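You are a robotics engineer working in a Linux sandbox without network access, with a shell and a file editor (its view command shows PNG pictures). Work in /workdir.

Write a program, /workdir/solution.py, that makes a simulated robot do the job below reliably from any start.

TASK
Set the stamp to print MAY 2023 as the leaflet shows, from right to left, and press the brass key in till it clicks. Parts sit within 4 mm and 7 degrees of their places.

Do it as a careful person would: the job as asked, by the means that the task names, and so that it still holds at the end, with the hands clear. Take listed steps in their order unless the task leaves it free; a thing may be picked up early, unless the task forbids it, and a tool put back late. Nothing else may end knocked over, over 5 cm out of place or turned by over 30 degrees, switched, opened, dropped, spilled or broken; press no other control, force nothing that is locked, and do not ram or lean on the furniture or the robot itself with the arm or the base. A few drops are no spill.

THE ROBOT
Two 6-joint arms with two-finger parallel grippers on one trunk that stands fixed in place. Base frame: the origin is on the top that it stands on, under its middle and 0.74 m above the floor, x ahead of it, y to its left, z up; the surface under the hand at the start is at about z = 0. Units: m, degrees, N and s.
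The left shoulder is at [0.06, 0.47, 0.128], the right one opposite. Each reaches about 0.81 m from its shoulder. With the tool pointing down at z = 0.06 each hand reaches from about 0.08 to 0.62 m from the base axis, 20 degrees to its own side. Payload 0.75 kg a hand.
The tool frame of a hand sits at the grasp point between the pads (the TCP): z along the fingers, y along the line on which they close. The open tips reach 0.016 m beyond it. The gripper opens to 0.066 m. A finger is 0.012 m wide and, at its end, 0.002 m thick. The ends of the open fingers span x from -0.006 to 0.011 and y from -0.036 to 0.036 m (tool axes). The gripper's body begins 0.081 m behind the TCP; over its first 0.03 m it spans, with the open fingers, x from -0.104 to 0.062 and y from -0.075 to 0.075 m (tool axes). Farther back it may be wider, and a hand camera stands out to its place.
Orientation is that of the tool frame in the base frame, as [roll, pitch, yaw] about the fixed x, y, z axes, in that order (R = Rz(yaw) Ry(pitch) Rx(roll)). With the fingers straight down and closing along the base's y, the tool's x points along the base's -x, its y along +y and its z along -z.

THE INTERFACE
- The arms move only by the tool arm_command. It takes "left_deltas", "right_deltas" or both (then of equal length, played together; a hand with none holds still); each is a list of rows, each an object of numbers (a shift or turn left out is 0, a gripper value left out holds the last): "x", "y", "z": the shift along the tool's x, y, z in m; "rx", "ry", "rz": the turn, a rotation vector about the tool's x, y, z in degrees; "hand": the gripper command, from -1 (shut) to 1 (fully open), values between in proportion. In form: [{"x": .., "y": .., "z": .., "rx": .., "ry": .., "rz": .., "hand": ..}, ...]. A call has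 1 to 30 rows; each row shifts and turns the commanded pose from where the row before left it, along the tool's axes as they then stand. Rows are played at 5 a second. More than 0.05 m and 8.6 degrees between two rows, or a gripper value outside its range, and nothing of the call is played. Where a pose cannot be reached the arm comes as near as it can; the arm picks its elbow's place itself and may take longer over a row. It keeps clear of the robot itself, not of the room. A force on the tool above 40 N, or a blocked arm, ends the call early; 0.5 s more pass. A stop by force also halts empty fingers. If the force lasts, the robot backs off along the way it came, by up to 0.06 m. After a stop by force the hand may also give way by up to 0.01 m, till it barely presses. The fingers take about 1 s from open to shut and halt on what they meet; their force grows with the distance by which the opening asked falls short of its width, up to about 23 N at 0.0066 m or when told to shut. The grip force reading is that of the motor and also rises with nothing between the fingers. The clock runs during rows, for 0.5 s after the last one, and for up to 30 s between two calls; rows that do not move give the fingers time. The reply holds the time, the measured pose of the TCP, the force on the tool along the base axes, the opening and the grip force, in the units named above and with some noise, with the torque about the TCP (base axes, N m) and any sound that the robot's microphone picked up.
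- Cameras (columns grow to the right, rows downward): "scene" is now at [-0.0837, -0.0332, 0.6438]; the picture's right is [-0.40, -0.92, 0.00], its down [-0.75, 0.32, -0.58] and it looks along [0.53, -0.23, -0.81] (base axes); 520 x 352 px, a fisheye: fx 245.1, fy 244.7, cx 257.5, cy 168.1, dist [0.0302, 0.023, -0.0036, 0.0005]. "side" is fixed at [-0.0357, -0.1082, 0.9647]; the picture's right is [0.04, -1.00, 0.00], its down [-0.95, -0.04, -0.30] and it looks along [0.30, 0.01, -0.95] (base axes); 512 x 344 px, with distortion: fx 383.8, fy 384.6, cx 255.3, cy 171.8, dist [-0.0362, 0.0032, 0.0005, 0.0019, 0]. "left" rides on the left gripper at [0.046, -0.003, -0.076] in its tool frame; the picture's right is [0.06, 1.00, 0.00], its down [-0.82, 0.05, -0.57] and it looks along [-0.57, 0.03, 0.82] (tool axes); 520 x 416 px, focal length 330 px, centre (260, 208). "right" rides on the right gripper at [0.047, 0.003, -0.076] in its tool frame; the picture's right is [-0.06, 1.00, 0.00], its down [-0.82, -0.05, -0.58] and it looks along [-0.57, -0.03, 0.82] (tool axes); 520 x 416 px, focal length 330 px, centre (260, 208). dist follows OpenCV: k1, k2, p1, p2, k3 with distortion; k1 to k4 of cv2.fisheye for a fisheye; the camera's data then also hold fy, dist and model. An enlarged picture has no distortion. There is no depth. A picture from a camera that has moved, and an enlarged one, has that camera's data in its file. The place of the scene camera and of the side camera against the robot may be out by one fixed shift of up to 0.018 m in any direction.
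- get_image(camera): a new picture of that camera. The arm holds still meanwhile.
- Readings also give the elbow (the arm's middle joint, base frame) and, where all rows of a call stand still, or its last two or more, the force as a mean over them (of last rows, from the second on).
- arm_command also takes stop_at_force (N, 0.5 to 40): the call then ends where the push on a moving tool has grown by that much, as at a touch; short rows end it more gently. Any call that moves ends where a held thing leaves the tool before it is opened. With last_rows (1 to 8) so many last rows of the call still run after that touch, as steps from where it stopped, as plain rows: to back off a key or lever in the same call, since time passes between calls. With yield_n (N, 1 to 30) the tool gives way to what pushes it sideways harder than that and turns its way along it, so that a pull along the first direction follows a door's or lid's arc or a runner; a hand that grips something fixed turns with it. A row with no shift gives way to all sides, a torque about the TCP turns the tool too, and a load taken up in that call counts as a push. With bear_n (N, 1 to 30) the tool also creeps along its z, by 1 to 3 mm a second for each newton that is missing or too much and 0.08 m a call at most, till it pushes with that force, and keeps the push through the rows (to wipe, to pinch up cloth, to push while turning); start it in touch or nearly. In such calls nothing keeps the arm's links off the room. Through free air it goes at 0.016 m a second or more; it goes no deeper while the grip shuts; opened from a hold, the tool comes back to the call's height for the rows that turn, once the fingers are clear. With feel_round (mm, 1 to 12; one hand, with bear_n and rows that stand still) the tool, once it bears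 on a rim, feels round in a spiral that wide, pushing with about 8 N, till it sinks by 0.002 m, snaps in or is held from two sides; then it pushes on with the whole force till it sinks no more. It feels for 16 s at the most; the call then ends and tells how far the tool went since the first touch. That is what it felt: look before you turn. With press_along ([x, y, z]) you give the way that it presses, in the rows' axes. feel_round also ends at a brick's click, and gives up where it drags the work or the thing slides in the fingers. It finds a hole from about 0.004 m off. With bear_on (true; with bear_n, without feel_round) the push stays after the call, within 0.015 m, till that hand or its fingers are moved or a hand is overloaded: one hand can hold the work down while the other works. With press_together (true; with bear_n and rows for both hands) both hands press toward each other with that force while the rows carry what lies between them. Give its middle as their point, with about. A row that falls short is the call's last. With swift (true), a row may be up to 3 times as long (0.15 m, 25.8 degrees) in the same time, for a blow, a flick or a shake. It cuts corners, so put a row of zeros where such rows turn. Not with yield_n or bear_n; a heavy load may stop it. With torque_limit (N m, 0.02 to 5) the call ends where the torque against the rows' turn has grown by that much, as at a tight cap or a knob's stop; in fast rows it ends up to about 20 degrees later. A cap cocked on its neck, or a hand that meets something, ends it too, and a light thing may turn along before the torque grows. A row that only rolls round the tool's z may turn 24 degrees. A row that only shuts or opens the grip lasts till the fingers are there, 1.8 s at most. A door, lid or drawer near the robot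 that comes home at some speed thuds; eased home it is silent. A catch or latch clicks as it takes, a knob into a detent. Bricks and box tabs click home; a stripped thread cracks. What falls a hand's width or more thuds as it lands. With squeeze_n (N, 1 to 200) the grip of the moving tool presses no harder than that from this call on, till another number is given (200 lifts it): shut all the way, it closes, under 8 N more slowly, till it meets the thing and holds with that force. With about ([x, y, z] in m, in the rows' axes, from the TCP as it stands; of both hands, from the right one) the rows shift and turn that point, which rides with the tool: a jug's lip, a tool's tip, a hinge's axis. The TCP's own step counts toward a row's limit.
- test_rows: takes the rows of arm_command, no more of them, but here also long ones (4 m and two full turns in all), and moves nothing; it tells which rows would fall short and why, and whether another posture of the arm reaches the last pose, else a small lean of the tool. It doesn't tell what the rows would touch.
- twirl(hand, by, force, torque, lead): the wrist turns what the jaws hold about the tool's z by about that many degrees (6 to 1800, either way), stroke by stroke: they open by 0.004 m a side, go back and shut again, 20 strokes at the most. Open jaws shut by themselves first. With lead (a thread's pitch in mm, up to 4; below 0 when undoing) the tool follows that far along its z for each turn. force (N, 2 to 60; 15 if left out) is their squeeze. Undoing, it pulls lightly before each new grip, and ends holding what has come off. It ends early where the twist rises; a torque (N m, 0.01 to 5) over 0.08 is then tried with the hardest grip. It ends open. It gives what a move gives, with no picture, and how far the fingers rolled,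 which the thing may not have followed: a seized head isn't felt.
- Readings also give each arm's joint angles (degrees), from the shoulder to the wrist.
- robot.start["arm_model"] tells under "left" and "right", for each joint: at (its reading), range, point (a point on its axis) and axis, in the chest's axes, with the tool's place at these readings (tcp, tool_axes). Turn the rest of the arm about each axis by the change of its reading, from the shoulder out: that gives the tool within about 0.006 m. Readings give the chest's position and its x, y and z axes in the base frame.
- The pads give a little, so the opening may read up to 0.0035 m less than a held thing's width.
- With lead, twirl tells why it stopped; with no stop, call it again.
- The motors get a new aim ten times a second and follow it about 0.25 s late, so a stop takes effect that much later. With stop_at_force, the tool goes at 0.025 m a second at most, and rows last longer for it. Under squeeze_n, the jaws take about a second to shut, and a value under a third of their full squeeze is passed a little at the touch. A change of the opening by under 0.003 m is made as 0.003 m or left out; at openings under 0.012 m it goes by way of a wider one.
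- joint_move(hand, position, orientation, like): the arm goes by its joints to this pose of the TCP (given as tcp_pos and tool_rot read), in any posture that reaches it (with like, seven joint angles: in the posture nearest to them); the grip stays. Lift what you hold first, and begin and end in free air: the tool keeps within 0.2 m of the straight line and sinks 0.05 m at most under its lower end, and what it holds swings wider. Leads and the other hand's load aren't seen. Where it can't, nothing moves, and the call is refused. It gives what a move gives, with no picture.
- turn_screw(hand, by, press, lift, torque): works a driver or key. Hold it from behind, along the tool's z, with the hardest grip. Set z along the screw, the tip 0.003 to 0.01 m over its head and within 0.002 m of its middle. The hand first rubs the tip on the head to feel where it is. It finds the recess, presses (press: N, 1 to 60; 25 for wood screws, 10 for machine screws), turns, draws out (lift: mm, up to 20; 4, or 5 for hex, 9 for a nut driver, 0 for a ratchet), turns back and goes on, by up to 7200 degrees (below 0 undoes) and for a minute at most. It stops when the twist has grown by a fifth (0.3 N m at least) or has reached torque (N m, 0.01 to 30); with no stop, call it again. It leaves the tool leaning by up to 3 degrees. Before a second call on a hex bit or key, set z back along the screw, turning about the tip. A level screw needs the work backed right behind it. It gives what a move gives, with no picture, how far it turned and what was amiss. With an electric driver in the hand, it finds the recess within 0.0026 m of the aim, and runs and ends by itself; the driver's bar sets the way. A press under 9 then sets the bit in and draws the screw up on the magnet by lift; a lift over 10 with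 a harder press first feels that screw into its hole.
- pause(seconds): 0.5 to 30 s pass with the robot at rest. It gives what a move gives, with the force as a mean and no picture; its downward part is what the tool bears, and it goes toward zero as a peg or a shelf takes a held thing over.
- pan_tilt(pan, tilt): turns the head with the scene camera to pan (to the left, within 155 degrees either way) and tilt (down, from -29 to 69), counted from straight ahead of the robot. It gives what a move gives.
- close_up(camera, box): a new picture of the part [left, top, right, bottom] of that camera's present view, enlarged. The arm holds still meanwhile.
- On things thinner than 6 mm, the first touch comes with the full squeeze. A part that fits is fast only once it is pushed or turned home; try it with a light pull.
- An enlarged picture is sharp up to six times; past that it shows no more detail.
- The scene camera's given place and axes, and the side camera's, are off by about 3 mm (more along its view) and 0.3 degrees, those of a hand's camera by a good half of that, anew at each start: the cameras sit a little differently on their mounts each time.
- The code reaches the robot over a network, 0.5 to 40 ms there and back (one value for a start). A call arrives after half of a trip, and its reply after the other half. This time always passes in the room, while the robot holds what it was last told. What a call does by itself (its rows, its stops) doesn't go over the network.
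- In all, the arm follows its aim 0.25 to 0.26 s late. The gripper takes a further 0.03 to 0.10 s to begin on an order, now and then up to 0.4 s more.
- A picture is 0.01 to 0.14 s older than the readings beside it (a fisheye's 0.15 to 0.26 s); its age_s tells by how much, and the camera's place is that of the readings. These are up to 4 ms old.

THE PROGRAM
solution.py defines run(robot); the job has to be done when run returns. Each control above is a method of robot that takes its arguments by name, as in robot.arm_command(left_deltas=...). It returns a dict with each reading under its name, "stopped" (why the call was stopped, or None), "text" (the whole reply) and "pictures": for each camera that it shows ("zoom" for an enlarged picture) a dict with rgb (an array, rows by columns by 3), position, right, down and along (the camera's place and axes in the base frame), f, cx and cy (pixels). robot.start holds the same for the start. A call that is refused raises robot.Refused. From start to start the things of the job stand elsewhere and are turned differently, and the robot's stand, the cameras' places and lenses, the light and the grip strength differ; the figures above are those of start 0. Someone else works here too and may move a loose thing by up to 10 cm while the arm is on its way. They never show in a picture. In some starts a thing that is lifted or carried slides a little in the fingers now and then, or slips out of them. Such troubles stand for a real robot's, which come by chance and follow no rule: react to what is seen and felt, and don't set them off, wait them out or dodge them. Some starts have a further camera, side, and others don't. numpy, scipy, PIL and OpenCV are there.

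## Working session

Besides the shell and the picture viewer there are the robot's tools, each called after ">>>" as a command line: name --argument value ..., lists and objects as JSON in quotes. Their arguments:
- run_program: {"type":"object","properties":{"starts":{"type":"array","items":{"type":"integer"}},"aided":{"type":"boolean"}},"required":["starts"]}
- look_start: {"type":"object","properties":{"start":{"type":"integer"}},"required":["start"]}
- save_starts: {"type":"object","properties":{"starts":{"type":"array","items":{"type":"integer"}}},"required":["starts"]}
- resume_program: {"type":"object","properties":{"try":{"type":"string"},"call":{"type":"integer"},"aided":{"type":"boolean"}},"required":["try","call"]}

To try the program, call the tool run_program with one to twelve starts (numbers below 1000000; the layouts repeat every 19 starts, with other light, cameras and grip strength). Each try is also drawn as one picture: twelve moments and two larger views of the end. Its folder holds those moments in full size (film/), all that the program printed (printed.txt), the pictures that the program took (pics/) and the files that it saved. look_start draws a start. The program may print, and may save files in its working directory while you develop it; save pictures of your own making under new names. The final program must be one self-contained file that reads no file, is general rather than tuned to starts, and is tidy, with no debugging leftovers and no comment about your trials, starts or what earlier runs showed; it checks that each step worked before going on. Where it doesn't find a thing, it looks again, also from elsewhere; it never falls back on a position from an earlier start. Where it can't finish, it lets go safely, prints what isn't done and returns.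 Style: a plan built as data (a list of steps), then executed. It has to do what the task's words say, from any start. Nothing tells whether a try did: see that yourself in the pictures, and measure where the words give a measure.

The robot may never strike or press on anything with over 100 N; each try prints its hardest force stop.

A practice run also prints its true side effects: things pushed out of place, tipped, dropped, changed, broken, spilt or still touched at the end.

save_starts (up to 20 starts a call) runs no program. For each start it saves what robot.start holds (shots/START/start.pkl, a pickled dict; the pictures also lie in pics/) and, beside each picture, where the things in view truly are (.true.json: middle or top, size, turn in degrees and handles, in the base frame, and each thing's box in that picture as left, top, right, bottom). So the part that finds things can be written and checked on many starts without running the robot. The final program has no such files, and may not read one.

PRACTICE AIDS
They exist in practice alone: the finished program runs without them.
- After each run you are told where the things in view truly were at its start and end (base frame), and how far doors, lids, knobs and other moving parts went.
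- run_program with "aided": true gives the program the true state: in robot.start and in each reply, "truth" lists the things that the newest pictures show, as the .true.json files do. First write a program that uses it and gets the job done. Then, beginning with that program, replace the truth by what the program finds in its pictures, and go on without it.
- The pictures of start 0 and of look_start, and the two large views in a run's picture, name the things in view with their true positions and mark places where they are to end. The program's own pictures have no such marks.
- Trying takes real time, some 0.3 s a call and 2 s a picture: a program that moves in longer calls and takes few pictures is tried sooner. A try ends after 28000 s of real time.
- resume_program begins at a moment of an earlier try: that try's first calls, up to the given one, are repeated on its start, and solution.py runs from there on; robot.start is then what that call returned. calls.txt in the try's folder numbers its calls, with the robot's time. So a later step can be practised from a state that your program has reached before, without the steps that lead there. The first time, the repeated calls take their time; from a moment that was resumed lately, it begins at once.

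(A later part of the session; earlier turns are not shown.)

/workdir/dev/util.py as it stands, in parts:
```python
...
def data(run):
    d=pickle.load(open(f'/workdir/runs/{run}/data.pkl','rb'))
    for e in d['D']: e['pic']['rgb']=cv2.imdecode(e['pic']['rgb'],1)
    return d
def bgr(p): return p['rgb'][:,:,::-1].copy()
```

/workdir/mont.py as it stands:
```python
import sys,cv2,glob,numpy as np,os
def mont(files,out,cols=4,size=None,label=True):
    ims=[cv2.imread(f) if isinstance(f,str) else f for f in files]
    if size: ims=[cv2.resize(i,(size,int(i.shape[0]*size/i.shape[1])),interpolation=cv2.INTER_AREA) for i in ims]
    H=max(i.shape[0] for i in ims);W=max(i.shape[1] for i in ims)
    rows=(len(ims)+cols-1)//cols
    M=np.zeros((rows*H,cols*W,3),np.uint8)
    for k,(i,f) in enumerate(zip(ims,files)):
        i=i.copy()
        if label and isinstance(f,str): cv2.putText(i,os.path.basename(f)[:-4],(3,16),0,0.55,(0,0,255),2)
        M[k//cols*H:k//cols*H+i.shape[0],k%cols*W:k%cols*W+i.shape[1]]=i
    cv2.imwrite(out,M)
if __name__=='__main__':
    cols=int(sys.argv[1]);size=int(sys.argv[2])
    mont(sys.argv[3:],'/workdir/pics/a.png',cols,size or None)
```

```bash
cd /workdir/dev; cat lib.py v7.py util.py; cat e5.py
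```

```text
import glob as _g,pickle,os,sys,time
from util import load,data,mont,bgr
for _f in sorted(_g.glob('/workdir/dev/p[0-9]_*.py')): exec(compile(open(_f).read(),_f,'exec'))
np.set_printoptions(precision=2,suppress=True,linewidth=170)
U6=np.array([1000]*3+[57.3]*3)
RUNS=['010_start14','010_start17','010_start2','013_start0','013_start7','013_start9']
def holder_of(d): return np.r_[np.array([t for t in d['truth'] if 'four' in t['name']][0]['centre'])[:2]-[0.03,0.235],0]
def tiles_of(d):
    V=[View(e['pic']) for e in d['D'] if e['tag']=='tile'];T=pose(holder_of(d))
    f=align(V,T,bench_model(),spread(15,1),[40,20,10,5,3,2]);f=align(V,f.T,bench_model(rails=True),spread(15,1),[2,2])
    for v in V: v.T=inverse(f.T)@v.T
    return V,f
def dots(im,P,col=(0,255,0),s=1,r=14):
    for p in np.reshape(P,(-1,2)):
        if abs(p).max()<5000: cv2.circle(im,tuple(np.round(((p+.5)*s-.5)*16).astype(int)),r,col,-1,cv2.LINE_AA,4)
    return im
def pic(v,s=1): return cv2.resize(v.rgb[:,:,::-1],None,fx=s,fy=s,interpolation=cv2.INTER_CUBIC).copy()
NAMES={'letter m':'M','letter a':'A','letter y':'Y','figure two':'2','figure zero':'0','figure three':'3','letter j':'J','letter n':'N','letter u':'U','figure four':'4','blank spacer':'spacer','locking key':'key'}
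def name_of(t):
    for k,v in NAMES.items():
        if t['name'].startswith(k): return v
def draw_box(im,v,T,size,col=(0,255,0),s=1,r=10): return dots(im,v.trace(T,*box_model(np.array(size))(v,T))[2],col,s,r)
def crop(v,point,boxes,n=200,mm=32):
    c=v.project(point);s=n/2/(mm*MM*v.f/v.depth(point));M=np.c_[np.eye(2)*s,n/2-c*s]
    im=cv2.warpAffine(v.rgb[:,:,::-1].copy(),M,(n,n),flags=cv2.INTER_CUBIC)
    for T,size,col in boxes: dots(im,v.trace(T,*box_model(np.array(size))(v,T))[2]*s+M[:,2],col,r=9)
    return im
def text(im,t,y=12): cv2.putText(im,t,(2,y),0,.42,(0,0,0),3);cv2.putText(im,t,(2,y),0,.42,(255,255,255),1);return im
from lib import *
ims=[]
def truth_T(t,H): return np.array(t['centre'])-H
for run in RUNS:
    t0=time.time()
    d=data(run);V,f=tiles_of(d);H=holder_of(d)
    tint=np.median([a for a in map(slate_tint,V) if a is not None],0)
    for v in V: v.log-=tint
    sc=d['D'][0]['pic'];K=np.array([[sc['f'],0,sc['cx']],[0,sc['fy'],sc['cy']],[0,0,1]]);K2=np.array([[260,0,260],[0,260,240],[0,0,1.]])
    ov=View(dict(sc,rgb=cv2.fisheye.undistortImage(sc['rgb'],K,np.array(sc['dist']),Knew=K2,new_size=(520,420)),f=260,cx=260,cy=240))
    S=find_slate(ov);ov.T=V[0].T;ov.log-=tint;leaf=find_leaflet(ov)
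    print(run,(S[:3,3]-f.T[:3,3])*1000,turn_vector(S[:3,:3])[2]/DEG,leaf.T[:3,3],leaf.half)
    scr=[CRADLE,*HOLDER,leaf,*robot_boxes(pose(-H))]
    spots=[(s,p,v) for v in V for s,p in corner_spots(v,scr) if v is min(V,key=lambda u:np.abs(u.project(p)-260).max())]
    spots.sort(key=lambda s:-s[0]);TT=[t for t in d['truth'] if name_of(t)];t1=time.time();hit=set()
    for s,p,v in spots:
        P=identify(v,p,.012,[SLATE,*HOLDER,CRADLE]);b=P[0]
        t=min(TT,key=lambda t:np.linalg.norm(truth_T(t,H)-b.place));e=np.linalg.norm(truth_T(t,H)-b.place)
        up=b.T[2,2]>.5
        ok=e<.003 and name_of(t)==b.name and (b.name in PLAIN or up==(t['tilt']==0))
        if e<.012: hit.add(id(t))
        if not ok or b.score<.4:
            print('  ',f'{s:.3f}',name_of(t) if e<.02 else None,t['tilt'],b.name,up,f'{b.score:.2f} {e*1e3:.1f}',p)
            ims.append(text(crop(v,p,[(b.T,b.size,(0,255,0) if ok else (0,0,255))]),f'{name_of(t) if e<.02 else None} {b.name} {b.score:.2f}'))
    print('  missed',[name_of(t) for t in TT if id(t) not in hit],len(spots),t1-t0,time.time()-t1)
mont(ims[:32],'/workdir/pics/a.png',8)
import json,cv2,numpy as np,glob,os,sys
from scipy.spatial.transform import Rotation as Rot
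sys.path.insert(0,'/workdir')
from mont import mont
def load(path):
    d=json.load(open(path[:-4]+'.json'))
    d={k:(np.array(v,float) if isinstance(v,list) else v) for k,v in d.items()}
    d['rgb']=cv2.imread(path)[:,:,::-1].copy()
    return d
def camRt(p):
    R=np.array([p['right'],p['down'],p['along']]).T
    u,_,v=np.linalg.svd(R)
    return u@v,np.array(p['position'])
def proj(p,R,t,X):
    c=(np.asarray(X)-t)@R
    return c[...,:2]/c[...,2:]*p['f']+[p['cx'],p['cy']]
def rect(hx,hy,z,c=(0,0)):
    P=np.array([[-hx,-hy,z],[hx,-hy,z],[hx,hy,z],[-hx,hy,z]],float);P[:,:2]+=c
    return [(P[i],P[(i+1)%4]) for i in range(4)]
def draw(im,p,R,t,segs,col=(0,255,0),s=1):
    for a,b in segs:
        X=a+np.linspace(0,1,40)[:,None]*(b-a)
        c=(X-t)@R
        X=X[c[:,2]>0.02]
        if len(X)<2: continue
        uv=(proj(p,R,t,X)+0.5)*s-0.5
        uv=np.clip(uv,-5000,5000)
        cv2.polylines(im,[np.round(uv*16).astype(np.int32)],False,col,1,cv2.LINE_AA,4)
import pickle
def data(run):
    d=pickle.load(open(f'/workdir/runs/{run}/data.pkl','rb'))
    for e in d['D']: e['pic']['rgb']=cv2.imdecode(e['pic']['rgb'],1)
    return d
def bgr(p): return p['rgb'][:,:,::-1].copy()
import pickle
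TIP = pose([3.3 * MM, 0, 15.8 * MM])
class A:
    def __init__(s,robot,side):
        s.robot,s.side=robot,side
        m=robot.start['arm_model'][side];P=np.array(m['point'])
        s.sh=P[1]+robot.start['chest position']
        s.L=np.linalg.norm([P[3]-P[1],P[5]-P[3],m['tcp']-P[5]],axis=1)
    def fk(s,q):
        q=np.moveaxis(q,-1,0);a,b,c=(pose(l*Z) for l in s.L)
        return pose(s.sh)@spin(2,q[0])@spin(1,q[1])@a@spin(1,q[2])@b@spin(2,q[3])@spin(1,q[4])@spin(2,q[5])@c
    def ik(s,T):
        a,b,c=s.L
        x,y,z=np.moveaxis(T[...,:3,3]-c*T[...,:3,2]-s.sh,-1,0)
        e=np.arccos(np.clip((x*x+y*y+z*z-a*a-b*b)/(2*a*b),-1,1))
        w=np.arctan2(y,x);u=np.arctan2(np.hypot(x,y),z)-np.arctan2(b*np.sin(e),a+b*np.cos(e))
        M=spin(1,-u-e)@spin(2,-w)@T
        return np.stack([w,u,e,np.arctan2(M[...,1,2],M[...,0,2]),np.arccos(np.clip(M[...,2,2],-1,1)),np.arctan2(M[...,2,1],-M[...,2,0])],-1)
    def note(s,r):
        s.r=r;s.F=pose(r[s.side+'_tcp_pos'],Rotation.from_euler('xyz',r[s.side+'_tool_rot'],degrees=True).as_matrix());s.q=s.ik(s.F)
    def jm(s,T):
        s.note(s.robot.joint_move(hand=s.side,position=T[:3,3].tolist(),orientation=Rotation.from_matrix(T[:3,:3]).as_euler('xyz',degrees=True).tolist()));s.cmd=T
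    def play(s,Q):
        rows=[]
        for T in s.fk(np.array(Q)):
            D=inverse(s.cmd)@T;s.cmd=T
            rows.append(dict(zip(('x','y','z','rx','ry','rz'),np.r_[D[:3,3],turn_vector(D[:3,:3])/DEG].tolist())))
        for i in range(0,len(rows),30):
            s.note(s.robot.arm_command(**{s.side+'_deltas':rows[i:i+30]}))
            if s.r['stopped']: print(s.r['stopped'])
def run(robot):
    rng=np.random.default_rng(0);log=[]
    L,R=A(robot,'left'),A(robot,'right')
    for a,sg in((L,1),(R,-1)): a.jm(pose([.28,.44*sg,.27])@spin(1,np.pi))
    a=R;sag=np.array([0,1.15,.25,0,0,0])*DEG;band=np.array([.3,.85,.55,.3,.3,.3])*DEG
    def move(q1,tag,relax=True):
        q0=a.q;d=np.sign(q1-q0)*(np.abs(q1-q0)>0.03*DEG)
        tw=twist_between(a.fk(q0),a.fk(q1))
        n=int(max(1,np.linalg.norm(tw[:3])/.02,np.abs(q1-q0).sum()/(5*DEG)))+1
        u=(1-np.cos(np.linspace(0,np.pi,n+1)[1:]))/2
        Q=[q0+(q1-q0)*k-sag+band*d for k in u];Q+=[Q[-1]]
        a.play(Q)
        log.append(dict(tag=tag,q0=q0,q1=q1,cmd=Q[-1],q=a.q,d=d,t=a.r['t'],F=a.F,f=a.r['right_contact_force']))
        if relax:
            c=a.q-sag;q0=a.q;a.play([c]);log.append(dict(tag='relax',q0=q0,q1=q0,cmd=c,q=a.q,d=0*d,t=a.r['t'],F=a.F,f=a.r['right_contact_force']))
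    for k in range(22):
        while True:
            p=[rng.uniform(.15,.36),rng.uniform(-.3,.02),rng.uniform(.09,.15)]
            T=pose(p)@spin(2,rng.uniform(-3,3))@spin(1,np.pi+rng.normal()*0.3*(k%2));q=a.ik(T)
            if abs(q[0])<1.28 and .3<q[2]<2.1 and abs(q[5])<2.5 and q[4]>.4 and q[1]<1.3: break
        move(q,'far')
        for j in range(2): move(q,'fix')
        move(a.ik(shifted(T,rng.normal(size=3)*1.5*MM)),'small')
        move(a.ik(shifted(T,-0.02*Z)),'down')
        if k%4==0:
            for j in range(3):
                a.note(robot.pause(seconds=1.5));P=robot.get_image(camera='right')['pictures']['right']
                log.append(dict(tag='wait',q=a.q,F=a.F,t=a.r['t'],cam=P['position']))
    pickle.dump(log,open('log.pkl','wb'))
```

```bash
cd /workdir/dev; cat e4.py ba.py c3.py; cat ../truth.txt | head -60
```

```text
def fish(pic,p):
    d=np.array(p)-pic['position']
    x=np.array([d@pic['right'],d@pic['down'],d@pic['along']])
    if 'model' not in pic: return x[:2]/x[2]*pic['f']+[pic['cx'],pic['cy']]
    th=np.arctan2(np.hypot(*x[:2]),x[2]);k=pic['dist'];td=th*(1+k[0]*th**2+k[1]*th**4+k[2]*th**6+k[3]*th**8)
    return np.array([pic['cx'],pic['cy']])+pic['f']*td*x[:2]/np.hypot(*x[:2])
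def run(robot):
    D=[];last={}
    rng=np.random.default_rng(1)
    def keep(tag,r,**k):
        D.append(dict(tag=tag,pic=list(r['pictures'].values())[0],read={a:b for a,b in last.items() if a not in('pictures','text','truth')},r={a:b for a,b in r.items() if a not in('pictures','text','truth')},**k))
    def go(h,p,yaw,R=None):
        r=jm(robot,h,pose(p,euler([180,0,yaw]) if R is None else R)); last.update(r); return r
    for h,s in (('left',1),('right',-1)):
        go(h,[0.28,0.44*s,0.27],180)
    robot.pan_tilt(pan=0,tilt=60)
    r=robot.get_image(camera='scene'); keep('scene',r); sc=r['pictures']['scene']
    T=r['truth'] if isinstance(r['truth'],list) else r['truth']['things']
    S=np.array([t for t in T if 'four' in t['name']][0]['centre'])-[0,0.235,0]; H=S-[0.03,0,0]
    for dx in (0.095,-0.095):
        for dy in (0.27,0.09,-0.09,-0.27):
            u,v=fish(sc,[S[0]+dx,S[1]+dy,0.014]); w=42
            keep('tile',robot.close_up(camera='scene',box=[int(u-w),int(v-w),int(u+w),int(v+w)]))
    def shot(h,tag,**k):
        last.update(robot.pause(seconds=0.6))
        r=robot.get_image(camera=h); keep(tag,r,hand=h,**k)
    for h,s,n in (('right',-1,44),('left',1,14)):
        C=Chain(robot.start,h)
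        k=0
        while k<n:
            if k==0: p=H+[0,0.06*s,0.13];yaw=90*s;tl=np.zeros(3)
            else:
                p=np.array([rng.uniform(0.2,S[0]+0.03),s*rng.uniform(-0.05,0.3),rng.uniform(0.13,0.19)])
                yaw=rng.uniform(-180,180); tl=np.r_[rng.normal(size=2)*0.3,0]
                if np.linalg.norm(tl)>0.7: continue
            R=rotv(tl)@euler([180,0,yaw]);Tt=pose(p,R)
            cam=p+R@[0.047,0,-0.076];al=R@[-.57,0,.82]
            v=(H-cam)/np.linalg.norm(H-cam)
            loc=R.T@v
            if v@al<0.88 or abs(loc[1])>0.25 or v[2]>-0.55: continue
            if (p+R@[-0.104,0,-0.09])[0]>S[0]+0.13: continue
            q=np.radians(last[h+'_joint angles'])[C.k]; q[5]=0;q[3]=0;q[4]=1.5
            q=C.ik(Tt,q)
            if np.linalg.norm(C.fk(q)[0]-Tt)>1e-3 or abs(q[3])>1.5 or q[4]<0.3: continue
            q[5]=(q[5]+np.pi)%(2*np.pi)-np.pi
            if abs(q[5])>2.9 or abs(q[0])>1.3: continue
            try:
                last.update(robot.joint_move(hand=h,position=[float(x) for x in p],orientation=[float(x) for x in Rot.from_matrix(R).as_euler('xyz',degrees=True)],like=[float(x) for x in np.insert(np.degrees(q),2,0)]))
            except robot.Refused as e: print(e); k+=1; continue
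            shot(h,'holder');k+=1
        if h=='right':
            for e in ([180,0,180],[180,0,-90]):
                R=rotv([0,-0.85,0])@euler(e); p=np.array([0.3,-0.2,0.3])
                try: go(h,p,0,R)
                except robot.Refused as e: print(e); continue
                p=np.array(last['right_tcp_pos']);R=read(last,'right')[:3,:3]
                for w,back in ((42,0.02),(100,0.08)):
                    u,v=fish(sc,p-back*R[:,2])
                    keep('hand',robot.close_up(camera='scene',box=[int(u-w),int(max(0,v-w)),int(u+w),int(v+w)]))
        go(h,[0.28,0.44*s,0.27],180)
    for d in D: d['pic']['rgb']=cv2.imencode('.png',d['pic']['rgb'])[1]
    pickle.dump(dict(D=D,truth=T,start={k:v for k,v in robot.start.items() if k!='pictures'}),open('data.pkl','wb'))
from util import *
from scipy.optimize import least_squares
exec(open('p0_head.py').read()+open('p1_geometry.py').read()+open('p2_view.py').read())
G=dict(sx=110,sy=270,lx0=62.5,lx1=107.5,ly=60,cx=27.3,cy=83.3,cz=22,rx=14.6,ry=70.8,tx=11.6,ty=67.9,ix=10.5,iy=66.8,iz=44,fz=36,ez=45)
def ring(x0,x1,hy,z,k):
    P=np.array([[x0,-hy,z],[x1,-hy,z],[x1,hy,z],[x0,hy,z]])*MM
    return [(P[i],P[(i+1)%4],k) for i in range(4)]
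def outline(x0,x1,hy,z0,z1,eye,flip):
    o=[]
    for (a,b,k),(c,d,_) in zip(ring(x0,x1,hy,z1,WARMER),ring(x0,x1,hy,z0,WARMER)):
        if np.cross(b-a,eye-a)[2]<0: a,b=c,d
        o.append((b,a,k) if flip else (a,b,k))
    return o
def segs(g,eye,fine):
    s=outline(30-g['sx'],30+g['sx'],g['sy'],0,14,eye,True)+ring(g['lx0'],g['lx1'],g['ly'],14.2,BRIGHTER)+outline(-g['cx'],g['cx'],g['cy'],14,g['cz'],eye,False)
    if fine:
        s+=ring(-g['rx'],g['rx'],g['ry'],45,ANY)+ring(-g['tx'],g['tx'],g['ty'],45,ANY)
    if fine>1:
        s+=ring(-g['ix'],g['ix'],g['iy'],g['iz'],ANY)+ring(-g['ix'],g['ix'],g['iy'],g['fz'],ANY)+ring(-g['cx'],g['cx'],g['cy'],g['cz'],ANY)
    return s
def screens(g,T):
    return [slab((-19,19),(-75,75),(14,g['fz']-.5),T)]+[slab((s*g['ix'],s*g['rx']),(-g['ry'],g['ry']),(30,44),T) for s in(1,-1)]+[slab((-12,12),(s*g['iy'],s*g['ry']),(30,44),T) for s in(1,-1)]+[slab((s*g['tx'],s*g['rx']),(-g['ry'],g['ry']),(30,45),T) for s in(1,-1)]
def model(fine,step=0.004):
    return lambda v,T:(edges_of(segs(G,carry(inverse(T),v.eye),fine),step),screens(G,T))
def finger_mask(v):
    d=(cv2.GaussianBlur(v.rgb,(0,0),1.5).max(2)<75).astype(np.uint8); d=cv2.morphologyEx(d,cv2.MORPH_OPEN,np.ones((9,9)))
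    v.blind=cv2.dilate(d,np.ones((13,13)))
def locate(v,H):
    T=pose([H[0],H[1],0]);T0=v.T.copy()
    s=best_shift(v,T,model(0),50*v.f/330)
    v.T=v.T@pose(axes=turn([s[1]/v.f,-s[0]/v.f,0]))
    A=lever(T[:3,3]-v.eye);C=A@spread(10,4)@A.T
    f=align([v],T,model(0),C,np.array([16,10,6,4])*v.f/330)
    f=align([v],f.T,model(1),C,np.array([3,2,2])*v.f/330)
    v.T=T@inverse(f.T)@v.T
    return f,T0
def show(v,T,mdl,s=1):
    im=cv2.resize(v.rgb[:,:,::-1],None,fx=s,fy=s,interpolation=cv2.INTER_CUBIC).copy()
    for p in v.trace(T,*mdl(v,T))[2]: cv2.circle(im,tuple(np.round(((p+.5)*s-.5)*16).astype(int)),14,(0,255,0),-1,cv2.LINE_AA,4)
    return im
if __name__=='__main__':
    V=[]
    np.set_printoptions(precision=2,suppress=True,linewidth=150)
    for run in ('010_start14','010_start17','010_start2'):
        d=data(run);H=np.array([t for t in d['truth'] if 'four' in t['name']][0]['centre'])[:2]-[0.03,0.235]
        for e in d['D']:
            if e['tag']=='holder':
                v=View(e['pic']);finger_mask(v);f,T0=locate(v,H);V.append((v,H))
                print(run,twist_between(T0,v.T)*([1000]*3+[57.3]*3),round(f.support,2),e['read']['right_tcp_pos'])
    for n in (5,11,17,22):
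        v=View(load('/workdir/runs/003_start0/pics/%03d_right.png'%n));finger_mask(v);H=np.array([.3,-.075]);f,T0=locate(v,H);V.append((v,H))
        print(n,twist_between(T0,v.T)*([1000]*3+[57.3]*3),round(f.support,2))
        V.append((View(load('/workdir/runs/003_start0/pics/%03d_zoom.png'%(n+1)),v.T),H))
    pickle.dump([(v.__dict__,H) for v,H in V],open('ba.pkl','wb'))
    mont([show(v,pose([*H,0]),model(2)) for v,H in V[1:3]+V[-8:-2]],'/workdir/pics/a.png',4)
from c2 import *
from util import data,mont,bgr
exec(open('p2_view.py').read())
ims=[]
groups=['off','cam','tau','base']
for run in ('013_start0','013_start7','013_start9'):
    d=data(run);h='right';O,st=out[run,h]
    C=kin.Chain(st,h);Fs=[feats(C,o,groups) for o in O];sd=Fs[0][1]
    Y_=[twist_between(o['T0'],o['T']) for o in O];W=[np.linalg.inv(o['C']+spread(.3,.08)) for o in O]
    N=np.diag(sd**-2.)+sum(f[0].T@w@f[0] for f,w in zip(Fs,W));b=sum(f[0].T@w@y for f,w,y in zip(Fs,W,Y_))
    x=np.linalg.solve(N,b);print(x[6:12]*U,np.sqrt(np.diag(np.linalg.inv(N)))[6:12]*U,'base',x[16:22]*U,'tau',x[12:16]*57.3)
    Xs=[inverse(o['F'])@o['T0'] for o in O];Xm=nudged(Xs[0],np.mean([twist_between(Xs[0],a) for a in Xs],0))
    Xc=Xm@pose(x[6:9],turn(x[9:12]))
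    E=[e for e in d['D'] if e['tag']=='holder' and e['hand']==h]
    print(E[0]['read']['right_opening'],E[5]['read']['right_opening'])
    im=np.mean([e['pic']['rgb'] for e in E],0)
    p=dict(E[0]['pic']);p['rgb']=np.clip(255*(im/255)**0.5*1.2,0,255).astype(np.uint8)
    v=View(p,Xc)
    if run[-1]=='0': big=cv2.resize(p['rgb'][100:416,:,::-1],None,fx=3,fy=3,interpolation=cv2.INTER_CUBIC);cv2.imwrite('/workdir/pics/b.png',big)
    for s in(1,-1):
        xs,zs=np.meshgrid(np.arange(-20,20,.125),np.arange(-40,25,.125))
        uv=v.project(np.stack([xs,0*xs+33*s,zs],-1)*MM).astype(np.float32)
        r=cv2.remap(p['rgb'],uv,None,cv2.INTER_CUBIC)[:,:,::-1].copy()
        for a in range(-20,21,5):
            for c in range(-40,26,5): cv2.circle(r,((a+20)*8,(c+40)*8),2 if a==0 or c==0 else 1,(0,255,0),-1)
        ims.append(r)
mont(ims,'/workdir/pics/a.png',6)
--- 0 [0.3373, 0.1084, 0.2314] [0.3535, -0.2239, 0.2324] [-0.0837 -0.0332  0.6438] [-23.5, 54.4]
    m(0.233 0.006 0.027|-63) a(0.369 0.053 0.027|33) y(0.253 -0.071 0.027|169) spacer(0.456 -0.035 0.005|-33 T90) two(0.428 0.118 0.027|-134) zero(0.279 -0.386 0.013|-94) two(0.186 0.097 0.013|53) three(0.391 -0.068 0.027|161) key(0.451 -0.210 0.007|-179 T90) holder(0.300 -0.075 0.030|-90) slate(0.330 -0.075 0.011|-90) leaflet(0.605 -0.064 0.133|-89)
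--- 1 [0.2826, 0.0679, 0.2757] [0.3417, -0.2409, 0.2327] [-0.073   0.0039  0.6484] [2.6, 51.3]
    m(0.329 0.049 0.027|-128) a(0.158 -0.142 0.027|-30) y(0.121 -0.170 0.027|22) spacer(0.315 0.152 0.025|-7) two(0.219 0.122 0.027|-84) zero(0.082 0.061 0.007|40 T90) two(0.248 0.066 0.027|158) three(0.284 0.123 0.027|69) key(0.259 -0.312 0.010|-87 T90) leaflet(0.458 -0.037 0.133|-89) holder(0.200 -0.025 0.030|-90) slate(0.230 -0.025 0.011|-90)
--- 2 [0.2896, 0.0229, 0.2594] [0.3899, -0.2742, 0.2323] [-0.0643 -0.0168  0.6636] [-9.9, 41.8]
    m(0.365 -0.089 0.027|-43) a(0.190 0.231 0.009|-80 T90) y(0.398 -0.051 0.027|-171) spacer(0.266 0.262 0.005|177 T90) two(0.189 -0.126 0.013|41) zero(0.433 0.027 0.027|161) two(0.254 -0.117 0.027|-75) three(0.222 -0.188 0.027|67) key(0.308 -0.126 0.021|-61 T90) holder(0.300 -0.025 0.030|-90) slate(0.330 -0.025 0.011|-90) leaflet(0.598 0.011 0.133|-91)
--- 3 [0.3967, 0.4706, 0.2565] [0.3587, -0.4048, 0.2591] [-0.0971 -0.0411  0.6355] [-33.1, 60.3]
   NOYAW {'name': 'cloth', 'centre': [0.436, 0.725, 0.019], 'corners': [[0.328, 0.659, 0.022], [0.5, 0.646, 0.005], [0.459, 0.814, 0.029], [0.407, 0.815, 0.001]], 'top_z': 0.052, 'own_corners': [[0.516, 0.715, 0.001], [0.472, 0.634, 0.003], [0.328, 0.659, 0.022], [0.461, 0.782, 0.003]], 'lies_open': 0.23, 'box': [-28, 216, 20, 277]}
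    m(0.202 -0.080 0.013|156) a(0.424 0.168 0.027|141) y(0.432 0.001 0.027|-129) spacer(0.408 -0.110 0.025|-17) two(0.319 -0.323 0.013|-123) zero(0.379 0.010 0.027|-17) two(0.379 -0.047 0.027|81) three(0.465 -0.193 0.010|-70 T90) key(0.222 -0.205 0.021|154 T90) lid(0.175 0.647 0.008|-73) pad(0.260 0.722 0.013|-90)
--- 4 [0.3961, 0.4709, 0.2049] [0.2893, -0.3029, 0.3192] [-0.0842 -0.0293  0.6416] [-21.2, 55.9]
   NOYAW {'name': 'cloth', 'centre': [0.286, 0.725, 0.019], 'corners': [[0.178, 0.659, 0.022], [0.35, 0.646, 0.005], [0.309, 0.814, 0.029], [0.257, 0.815, 0.001]], 'top_z': 0.052, 'own_corners': [[0.366, 0.715, 0.001], [0.322, 0.634, 0.003], [0.178, 0.659, 0.022], [0.311, 0.782, 0.003]], 'lies_open': 0.23, 'box': [-14, 224, 42, 295]}
    m(0.096 -0.048 0.027|137) a(0.282 -0.141 0.027|53) y(0.225 -0.264 0.027|-57) spacer(0.083 -0.095 0.025|-136) two(0.254 -0.090 0.027|-176) zero(0.251 -0.016 0.027|24) two(0.274 0.029 0.027|8) three(0.215 0.016 0.027|-46) key(0.308 -0.191 0.011|-10 T180) leaflet(0.452 -0.059 0.133|-93) holder(0.150 -0.025 0.030|-90)
--- 5 [0.3959, 0.47, 0.2569] [0.3832, -0.3476, 0.2616] [-0.0754 -0.0491  0.665 ] [-30.1, 41.0]
   NOYAW {'name': 'cloth', 'centre': [0.436, 0.675, 0.019], 'corners': [[0.328, 0.609, 0.022], [0.5, 0.596, 0.005], [0.459, 0.764, 0.029], [0.407, 0.765, 0.001]], 'top_z': 0.052, 'own_corners': [[0.516, 0.665, 0.001], [0.472, 0.584, 0.003], [0.328, 0.609, 0.022], [0.461, 0.732, 0.003]], 'lies_open': 0.23, 'box': [-31, 262, 31, 343]}
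    m(0.189 -0.028 0.010|77 T90) a(0.396 0.132 0.027|97) y(0.227 -0.228 0.027|174) spacer(0.390 -0.088 0.025|174) two(0.432 -0.033 0.027|154) zero(0.432 -0.139 0.027|174) two(0.266 0.054 0.027|-107) three(0.207 -0.285 0.013|-57) key(0.269 -0.385 0.007|5 T90) pad(0.260 0.672 0.013|-90) lid(0.175 0.597 0.008|-73) holder(0.300 -0.075 0.030|-90) slate(0.330 -0.075 0.011|-90)
--- 6 [0.3473, 0.0716, 0.2308] [0.3407, -0.2433, 0.2715] [-0.1039 -0.0273  0.6254] [-26.0, 68.8]
    m(0.331 0.135 0.027|30) a(0.093 0.089 0.009|-4 T90) y(0.137 -0.353 0.013|-100) spacer(0.268 0.102 0.025|-157) two(0.176 0.115 0.027|-162) zero(0.330 0.053 0.027|138) two(0.270 0.207 0.027|-172) three(0.307 -0.094 0.027|-147) key(0.227 -0.331 0.007|12 T90) leaflet(0.502 -0.001 0.133|-89) holder(0.200 -0.025 0.030|-90) slate(0.230 -0.025 0.011|-90)
--- 7 [0.3319, 0.1243, 0.2312] [0.3595, -0.2144, 0.2321] [-0.1032  0.026   0.6254] [24.5, 68.8]
    m(0.411 0.152 0.027|123) a(0.385 -0.103 0.027|-82) y(0.338 -0.160 0.027|-10) spacer(0.297 0.110 0.025|-134) two(0.180 -0.069 0.007|-95 T90) zero(0.466 -0.115 0.010|-61 T90) two(0.365 0.159 0.027|159) three(0.437 0.107 0.027|-28) key(0.185 -0.155 0.007|89 T90) holder(0.300 -0.025 0.030|-90) slate(0.330 -0.025 0.011|-90) leaflet(0.597 0.012 0.133|-93)
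--- 8 [0.3212, 0.1495, 0.2316] [0.3421, -0.0921, 0.2303] [-0.0739  0.0205  0.6502] [13.4, 50.0]
    m(0.325 0.046 0.027|-130) a(0.245 -0.140 0.027|-105) y(0.334 -0.063 0.027|-113) spacer(0.326 0.108 0.025|132) two(0.132 0.134 0.027|-126) zero(0.292 -0.322 0.013|144) two(0.145 0.178 0.027|-80) three(0.125 -0.003 0.027|-44) key(0.328 -0.205 0.021|-85 T90) leaflet(0.509 -0.038 0.133|-88) holder(0.200 -0.025 0.030|-90) slate(0.230 -0.025 0.011|-90)
--- 9 [0.3408, 0.0972, 0.2305] [0.2884, -0.2064, 0.3077] [-0.0878 -0.041   0.6436] [-29.6, 54.5]
    m(0.146 0.235 0.011|-22 T90) a(0.381 0.159 0.027|-179) y(0.144 -0.111 0.013|-123) spacer(0.363 -0.036 0.025|127) two(0.273 -0.245 0.027|-167) zero(0.348 -0.122 0.027|144) two(0.383 0.042 0.027|114) three(0.204 0.010 0.027|-76) key(0.183 -0.089 0.021|157 T90) holder(0.250 -0.025 0.030|-90) slate(0.280 -0.025 0.011|-90) leaflet(0.538 -0.048 0.133|-98)
--- 10 [0.3958, 0.4703, 0.2046] [0.314, -0.355, 0.3355] [-0.0781  0.0061  0.6426] [4.3, 55.2]
   NOYAW {'name': 'cloth', 'centre': [0.386, 0.725, 0.019], 'corners': [[0.278, 0.659, 0.022], [0.45, 0.646, 0.005], [0.409, 0.814, 0.029], [0.357, 0.816, 0.001]], 'top_z': 0.052, 'own_corners': [[0.465, 0.715, 0.001], [0.421, 0.634, 0.003], [0.278, 0.659, 0.022], [0.41, 0.782, 0.003]], 'lies_open': 0.23, 'box': [65, 131, 109, 175]}
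    m(0.190 -0.022 0.027|39) a(0.340 -0.109 0.027|-128) y(0.339 -0.279 0.027|-58) spacer(0.365 0.028 0.025|97) two(0.132 -0.226 0.010|-99 T90) zero(0.293 0.040 0.027|122) two(0.194 -0.067 0.027|177) three(0.156 -0.279 0.013|115) key(0.156 -0.183 0.007|-110 T90) pad(0.210 0.722 0.013|-90) lid(0.125 0.647 0.008|-73)
--- 11 [0.2894, 0.0224, 0.2308] [0.3115, -0.383, 0.2586] [-0.0929 -0.0023  0.6288] [-2.0, 65.8]
    m(0.194 0.037 0.027|107) a(0.136 -0.210 0.013|151) y(0.154 -0.044 0.013|65) spacer(0.401 0.130 0.011|83) two(0.127 -0.104 0.007|-78 T90) zero(0.354 -0.338 0.027|-177) two(0.386 -0.070 0.027|15) three(0.358 -0.119 0.027|152) key(0.157 -0.315 0.007|-177 T90) holder(0.250 -0.075 0.030|-90) slate(0.280 -0.075 0.011|-90) leaflet(0.557 -0.103 0.133|-91)
--- 12 [0.2897, 0.0148, 0.2305] [0.3766, -0.3625, 0.2325] [-0.0644  0.0011  0.6609] [0.7, 43.4]
    m(0.363 -0.073 0.027|50) a(0.396 -0.024 0.027|-48) y(0.373 -0.156 0.027|102) spacer(0.321 -0.150 0.025|-25) two(0.377 -0.326 0.013|64) zero(0.236 -0.321 0.013|42) two(0.225 0.199 0.027|141) three(0.320 -0.322 0.013|-67) key(0.180 -0.195 0.007|-7 T90) holder(0.300 -0.025 0.030|-90) slate(0.330 -0.025 0.011|-90) leaflet(0.589 -0.041 0.133|-97)
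--- 13 [0.396, 0.4704, 0.2634] [0.2965, -0.3669, 0.2678] [-0.0723  0.0077  0.6495] [5.0, 50.5]
   NOYAW {'name': 'cloth', 'centre': [0.336, 0.725, 0.019], 'corners': [[0.228, 0.659, 0.022], [0.4, 0.646, 0.005], [0.359, 0.814, 0.029], [0.307, 0.815, 0.001]], 'top_z': 0.052, 'own_corners': [[0.416, 0.715, 0.001], [0.372, 0.634, 0.003], [0.228, 0.659, 0.022], [0.361, 0.782, 0.003]], 'lies_open': 0.23, 'box': [57, 160, 102, 208]}
    m(0.274 -0.121 0.027|6) a(0.137 0.235 0.027|169) y(0.307 -0.241 0.027|102) spacer(0.090 -0.077 0.005|-173 T90) two(0.089 -0.203 0.013|173) zero(0.149 -0.321 0.007|-59 T90) two(0.209 0.083 0.027|-169) three(0.174 -0.124 0.027|116) key(0.130 -0.131 0.021|76 T90) holder(0.200 -0.025 0.030|-90) pad(0.160 0.722 0.013|-90)
--- 14 [0.3952, 0.4705, 0.205] [0.3038, -0.3754, 0.3296] [-0.098   0.0072  0.6254] [6.6, 68.8]
   NOYAW {'name': 'cloth', 'centre': [0.336, 0.675, 0.019], 'corners': [[0.228, 0.609, 0.022], [0.4, 0.596, 0.005], [0.359, 0.764, 0.029], [0.307, 0.766, 0.001]], 'top_z': 0.052, 'own_corners': [[0.415, 0.665, 0.001], [0.371, 0.584, 0.003], [0.228, 0.609, 0.022], [0.36, 0.732, 0.003]], 'lies_open': 0.23, 'box': [67, 77, 116, 127]}
    m(0.301 -0.086 0.027|62) a(0.375 -0.200 0.010|113 T90) y(0.088 -0.039 0.008|119 T90) spacer(0.272 0.027 0.025|97) two(0.278 -0.362 0.007|110 T90) zero(0.361 -0.153 0.007|146 T90) two(0.104 0.107 0.007|-84 T90) three(0.378 0.082 0.010|96 T90) key(0.193 -0.387 0.007|-17 T90) pad(0.160 0.672 0.013|-90) lid(0.075 0.597 0.008|-73)
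--- 15 [0.3354, 0.1148, 0.2314] [0.3128, -0.167, 0.2323] [-0.0938  0.0022  0.6281] [1.9, 66.3]
    m(0.200 0.128 0.013|-25) a(0.249 0.265 0.009|-73 T90) y(0.234 0.023 0.027|56) spacer(0.389 0.184 0.025|-135) two(0.430 -0.117 0.027|19) zero(0.387 -0.267 0.027|160) two(0.277 -0.134 0.027|165) three(0.241 0.068 0.027|-142) key(0.434 -0.066 0.021|-4 T90) holder(0.300 -0.025 0.030|-90) slate(0.330 -0.025 0.011|-90) leaflet(0.589 0.000 0.133|-86)
--- 16 [0.3966, 0.4697, 0.2753] [0.4073, -0.4237, 0.2796] [-0.086  -0.0386  0.644 ] [-27.6, 54.2]
   NOYAW {'name': 'cloth', 'centre': [0.336, 0.725, 0.019], 'corners': [[0.228, 0.659, 0.022], [0.4, 0.646, 0.005], [0.359, 0.814, 0.029], [0.307, 0.815, 0.001]], 'top_z': 0.052, 'own_corners': [[0.416, 0.715, 0.001], [0.372, 0.634, 0.003], [0.228, 0.659, 0.022], [0.361, 0.782, 0.003]], 'lies_open': 0.23, 'box': [-28, 233, 30, 305]}
    m(0.200 -0.153 0.027|-54) a(0.306 0.018 0.027|89) y(0.130 0.011 0.027|-125) spacer(0.362 -0.035 0.005|143 T90) two(0.084 -0.308 0.007|97 T90) zero(0.245 0.054 0.027|-61) two(0.304 -0.084 0.027|141) three(0.371 -0.215 0.006|79 T90) key(0.294 -0.263 0.021|-20 T90) pad(0.160 0.722 0.013|-90) leaflet(0.481 -0.027 0.133|-90)
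--- 17 [0.3966, 0.4698, 0.3026] [0.2994, -0.3262, 0.3092] [-9.750e-02 -5.000e-04  6.254e-01] [-0.4, 68.8]
   NOYAW {'name': 'cloth', 'centre': [0.336, 0.725, 0.019], 'corners': [[0.228, 0.659, 0.022], [0.4, 0.646, 0.005], [0.359, 0.814, 0.029], [0.307, 0.816, 0.001]], 'top_z': 0.052, 'own_corners': [[0.415, 0.715, 0.001], [0.371, 0.634, 0.003], [0.228, 0.659, 0.022], [0.36, 0.782, 0.003]], 'lies_open': 0.23, 'box': [37, 98, 82, 148]}
    m(0.300 0.041 0.027|-180) a(0.093 -0.021 0.010|82 T90) y(0.353 -0.082 0.010|-174 T90) spacer(0.275 -0.005 0.025|25) two(0.190 -0.320 0.010|105 T90) zero(0.375 -0.187 0.010|82 T90) two(0.160 -0.149 0.027|-48) three(0.184 -0.222 0.027|-141) key(0.128 -0.287 0.021|-102 T90) leaflet(0.505 -0.030 0.133|-87) holder(0.200 -0.025 0.030|-90) slate(0.230 -0.025 0.011|-90)
--- 18 [0.3264, 0.1388, 0.2651] [0.3074, -0.176, 0.2939] [-0.103  -0.0363  0.6291] [-32.5, 65.5]
    m(0.413 0.129 0.027|-58) a(0.379 0.090 0.027|107) y(0.286 -0.130 0.027|-88) spacer(0.226 -0.062 0.025|-67) two(0.364 0.043 0.027|-20) zero(0.191 -0.296 0.013|49) two(0.266 0.098 0.027|96) three(0.187 0.108 0.006|131 T90) key(0.203 -0.174 0.010|-177 T90) holder(0.300 -0.025 0.030|-90) slate(0.330 -0.025 0.011|-90) leaflet(0.600 0.004 0.133|-86)
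```

View /workdir/start0/pics/000_scene.png

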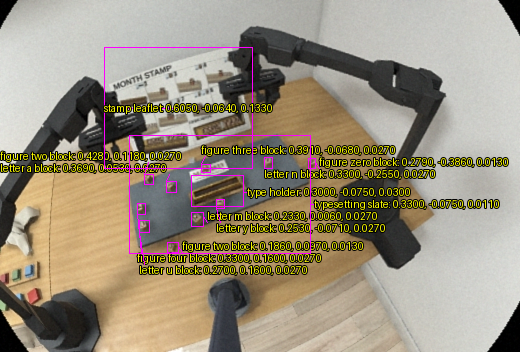

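```bash
cd /workdir; ls pics runs; ls runs/003_start0/pics | head -60; cat mont.py
```

```text
pics:
a.png
b.png
m_scene.png
m_side.png

runs:
002_start0
003_start0
004_start0
005_start0
005_start21
006_start21
007_start21
008_start21
009_start14
009_start17
009_start2
010_start14
010_start17
010_start2
011_start14
012_start4
013_start0
013_start7
013_start9
014_start12
014_start37
015_start12
016_start12
000_left.json
000_left.png
000_right.json
000_right.png
000_scene.json
000_scene.png
000_side.json
000_side.png
005_right.json
005_right.png
006_zoom.json
006_zoom.png
011_right.json
011_right.png
012_zoom.json
012_zoom.png
017_right.json
017_right.png
018_zoom.json
018_zoom.png
022_right.json
022_right.png
023_zoom.json
023_zoom.png
028_right.json
028_right.png
029_zoom.json
029_zoom.png
034_right.json
034_right.png
035_zoom.json
035_zoom.png
039_right.json
039_right.png
040_zoom.json
040_zoom.png
045_right.json
045_right.png
046_zoom.json
046_zoom.png
050_scene.json
050_scene.png
051_zoom.json
051_zoom.png
import sys,cv2,glob,numpy as np,os
def mont(files,out,cols=4,size=None,label=True):
    ims=[cv2.imread(f) if isinstance(f,str) else f for f in files]
    if size: ims=[cv2.resize(i,(size,int(i.shape[0]*size/i.shape[1])),interpolation=cv2.INTER_AREA) for i in ims]
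    H=max(i.shape[0] for i in ims);W=max(i.shape[1] for i in ims)
    rows=(len(ims)+cols-1)//cols
    M=np.zeros((rows*H,cols*W,3),np.uint8)
    for k,(i,f) in enumerate(zip(ims,files)):
        i=i.copy()
        if label and isinstance(f,str): cv2.putText(i,os.path.basename(f)[:-4],(3,16),0,0.55,(0,0,255),2)
        M[k//cols*H:k//cols*H+i.shape[0],k%cols*W:k%cols*W+i.shape[1]]=i
    cv2.imwrite(out,M)
if __name__=='__main__':
    cols=int(sys.argv[1]);size=int(sys.argv[2])
    mont(sys.argv[3:],'/workdir/pics/a.png',cols,size or None)
```

```bash
cd /workdir/dev; cat > t2.py <<'E'
from lib import *
d=data('010_start14')
mont([bgr(e['pic']) for e in d['D'] if e['tag']=='tile'],'/workdir/pics/a.png',4)
print([ (e['pic']['rgb'].shape,e['pic']['f']) for e in d['D'] if e['tag']=='tile'])
E
python3 t2.py
```

```text
[((520, 520, 3), 1383.8), ((520, 520, 3), 1477.2), ((520, 520, 3), 1412.2), ((520, 520, 3), 1226.8), ((520, 520, 3), 1319.8), ((520, 520, 3), 1435.9), ((520, 520, 3), 1354.6), ((520, 520, 3), 1126.1)]
```

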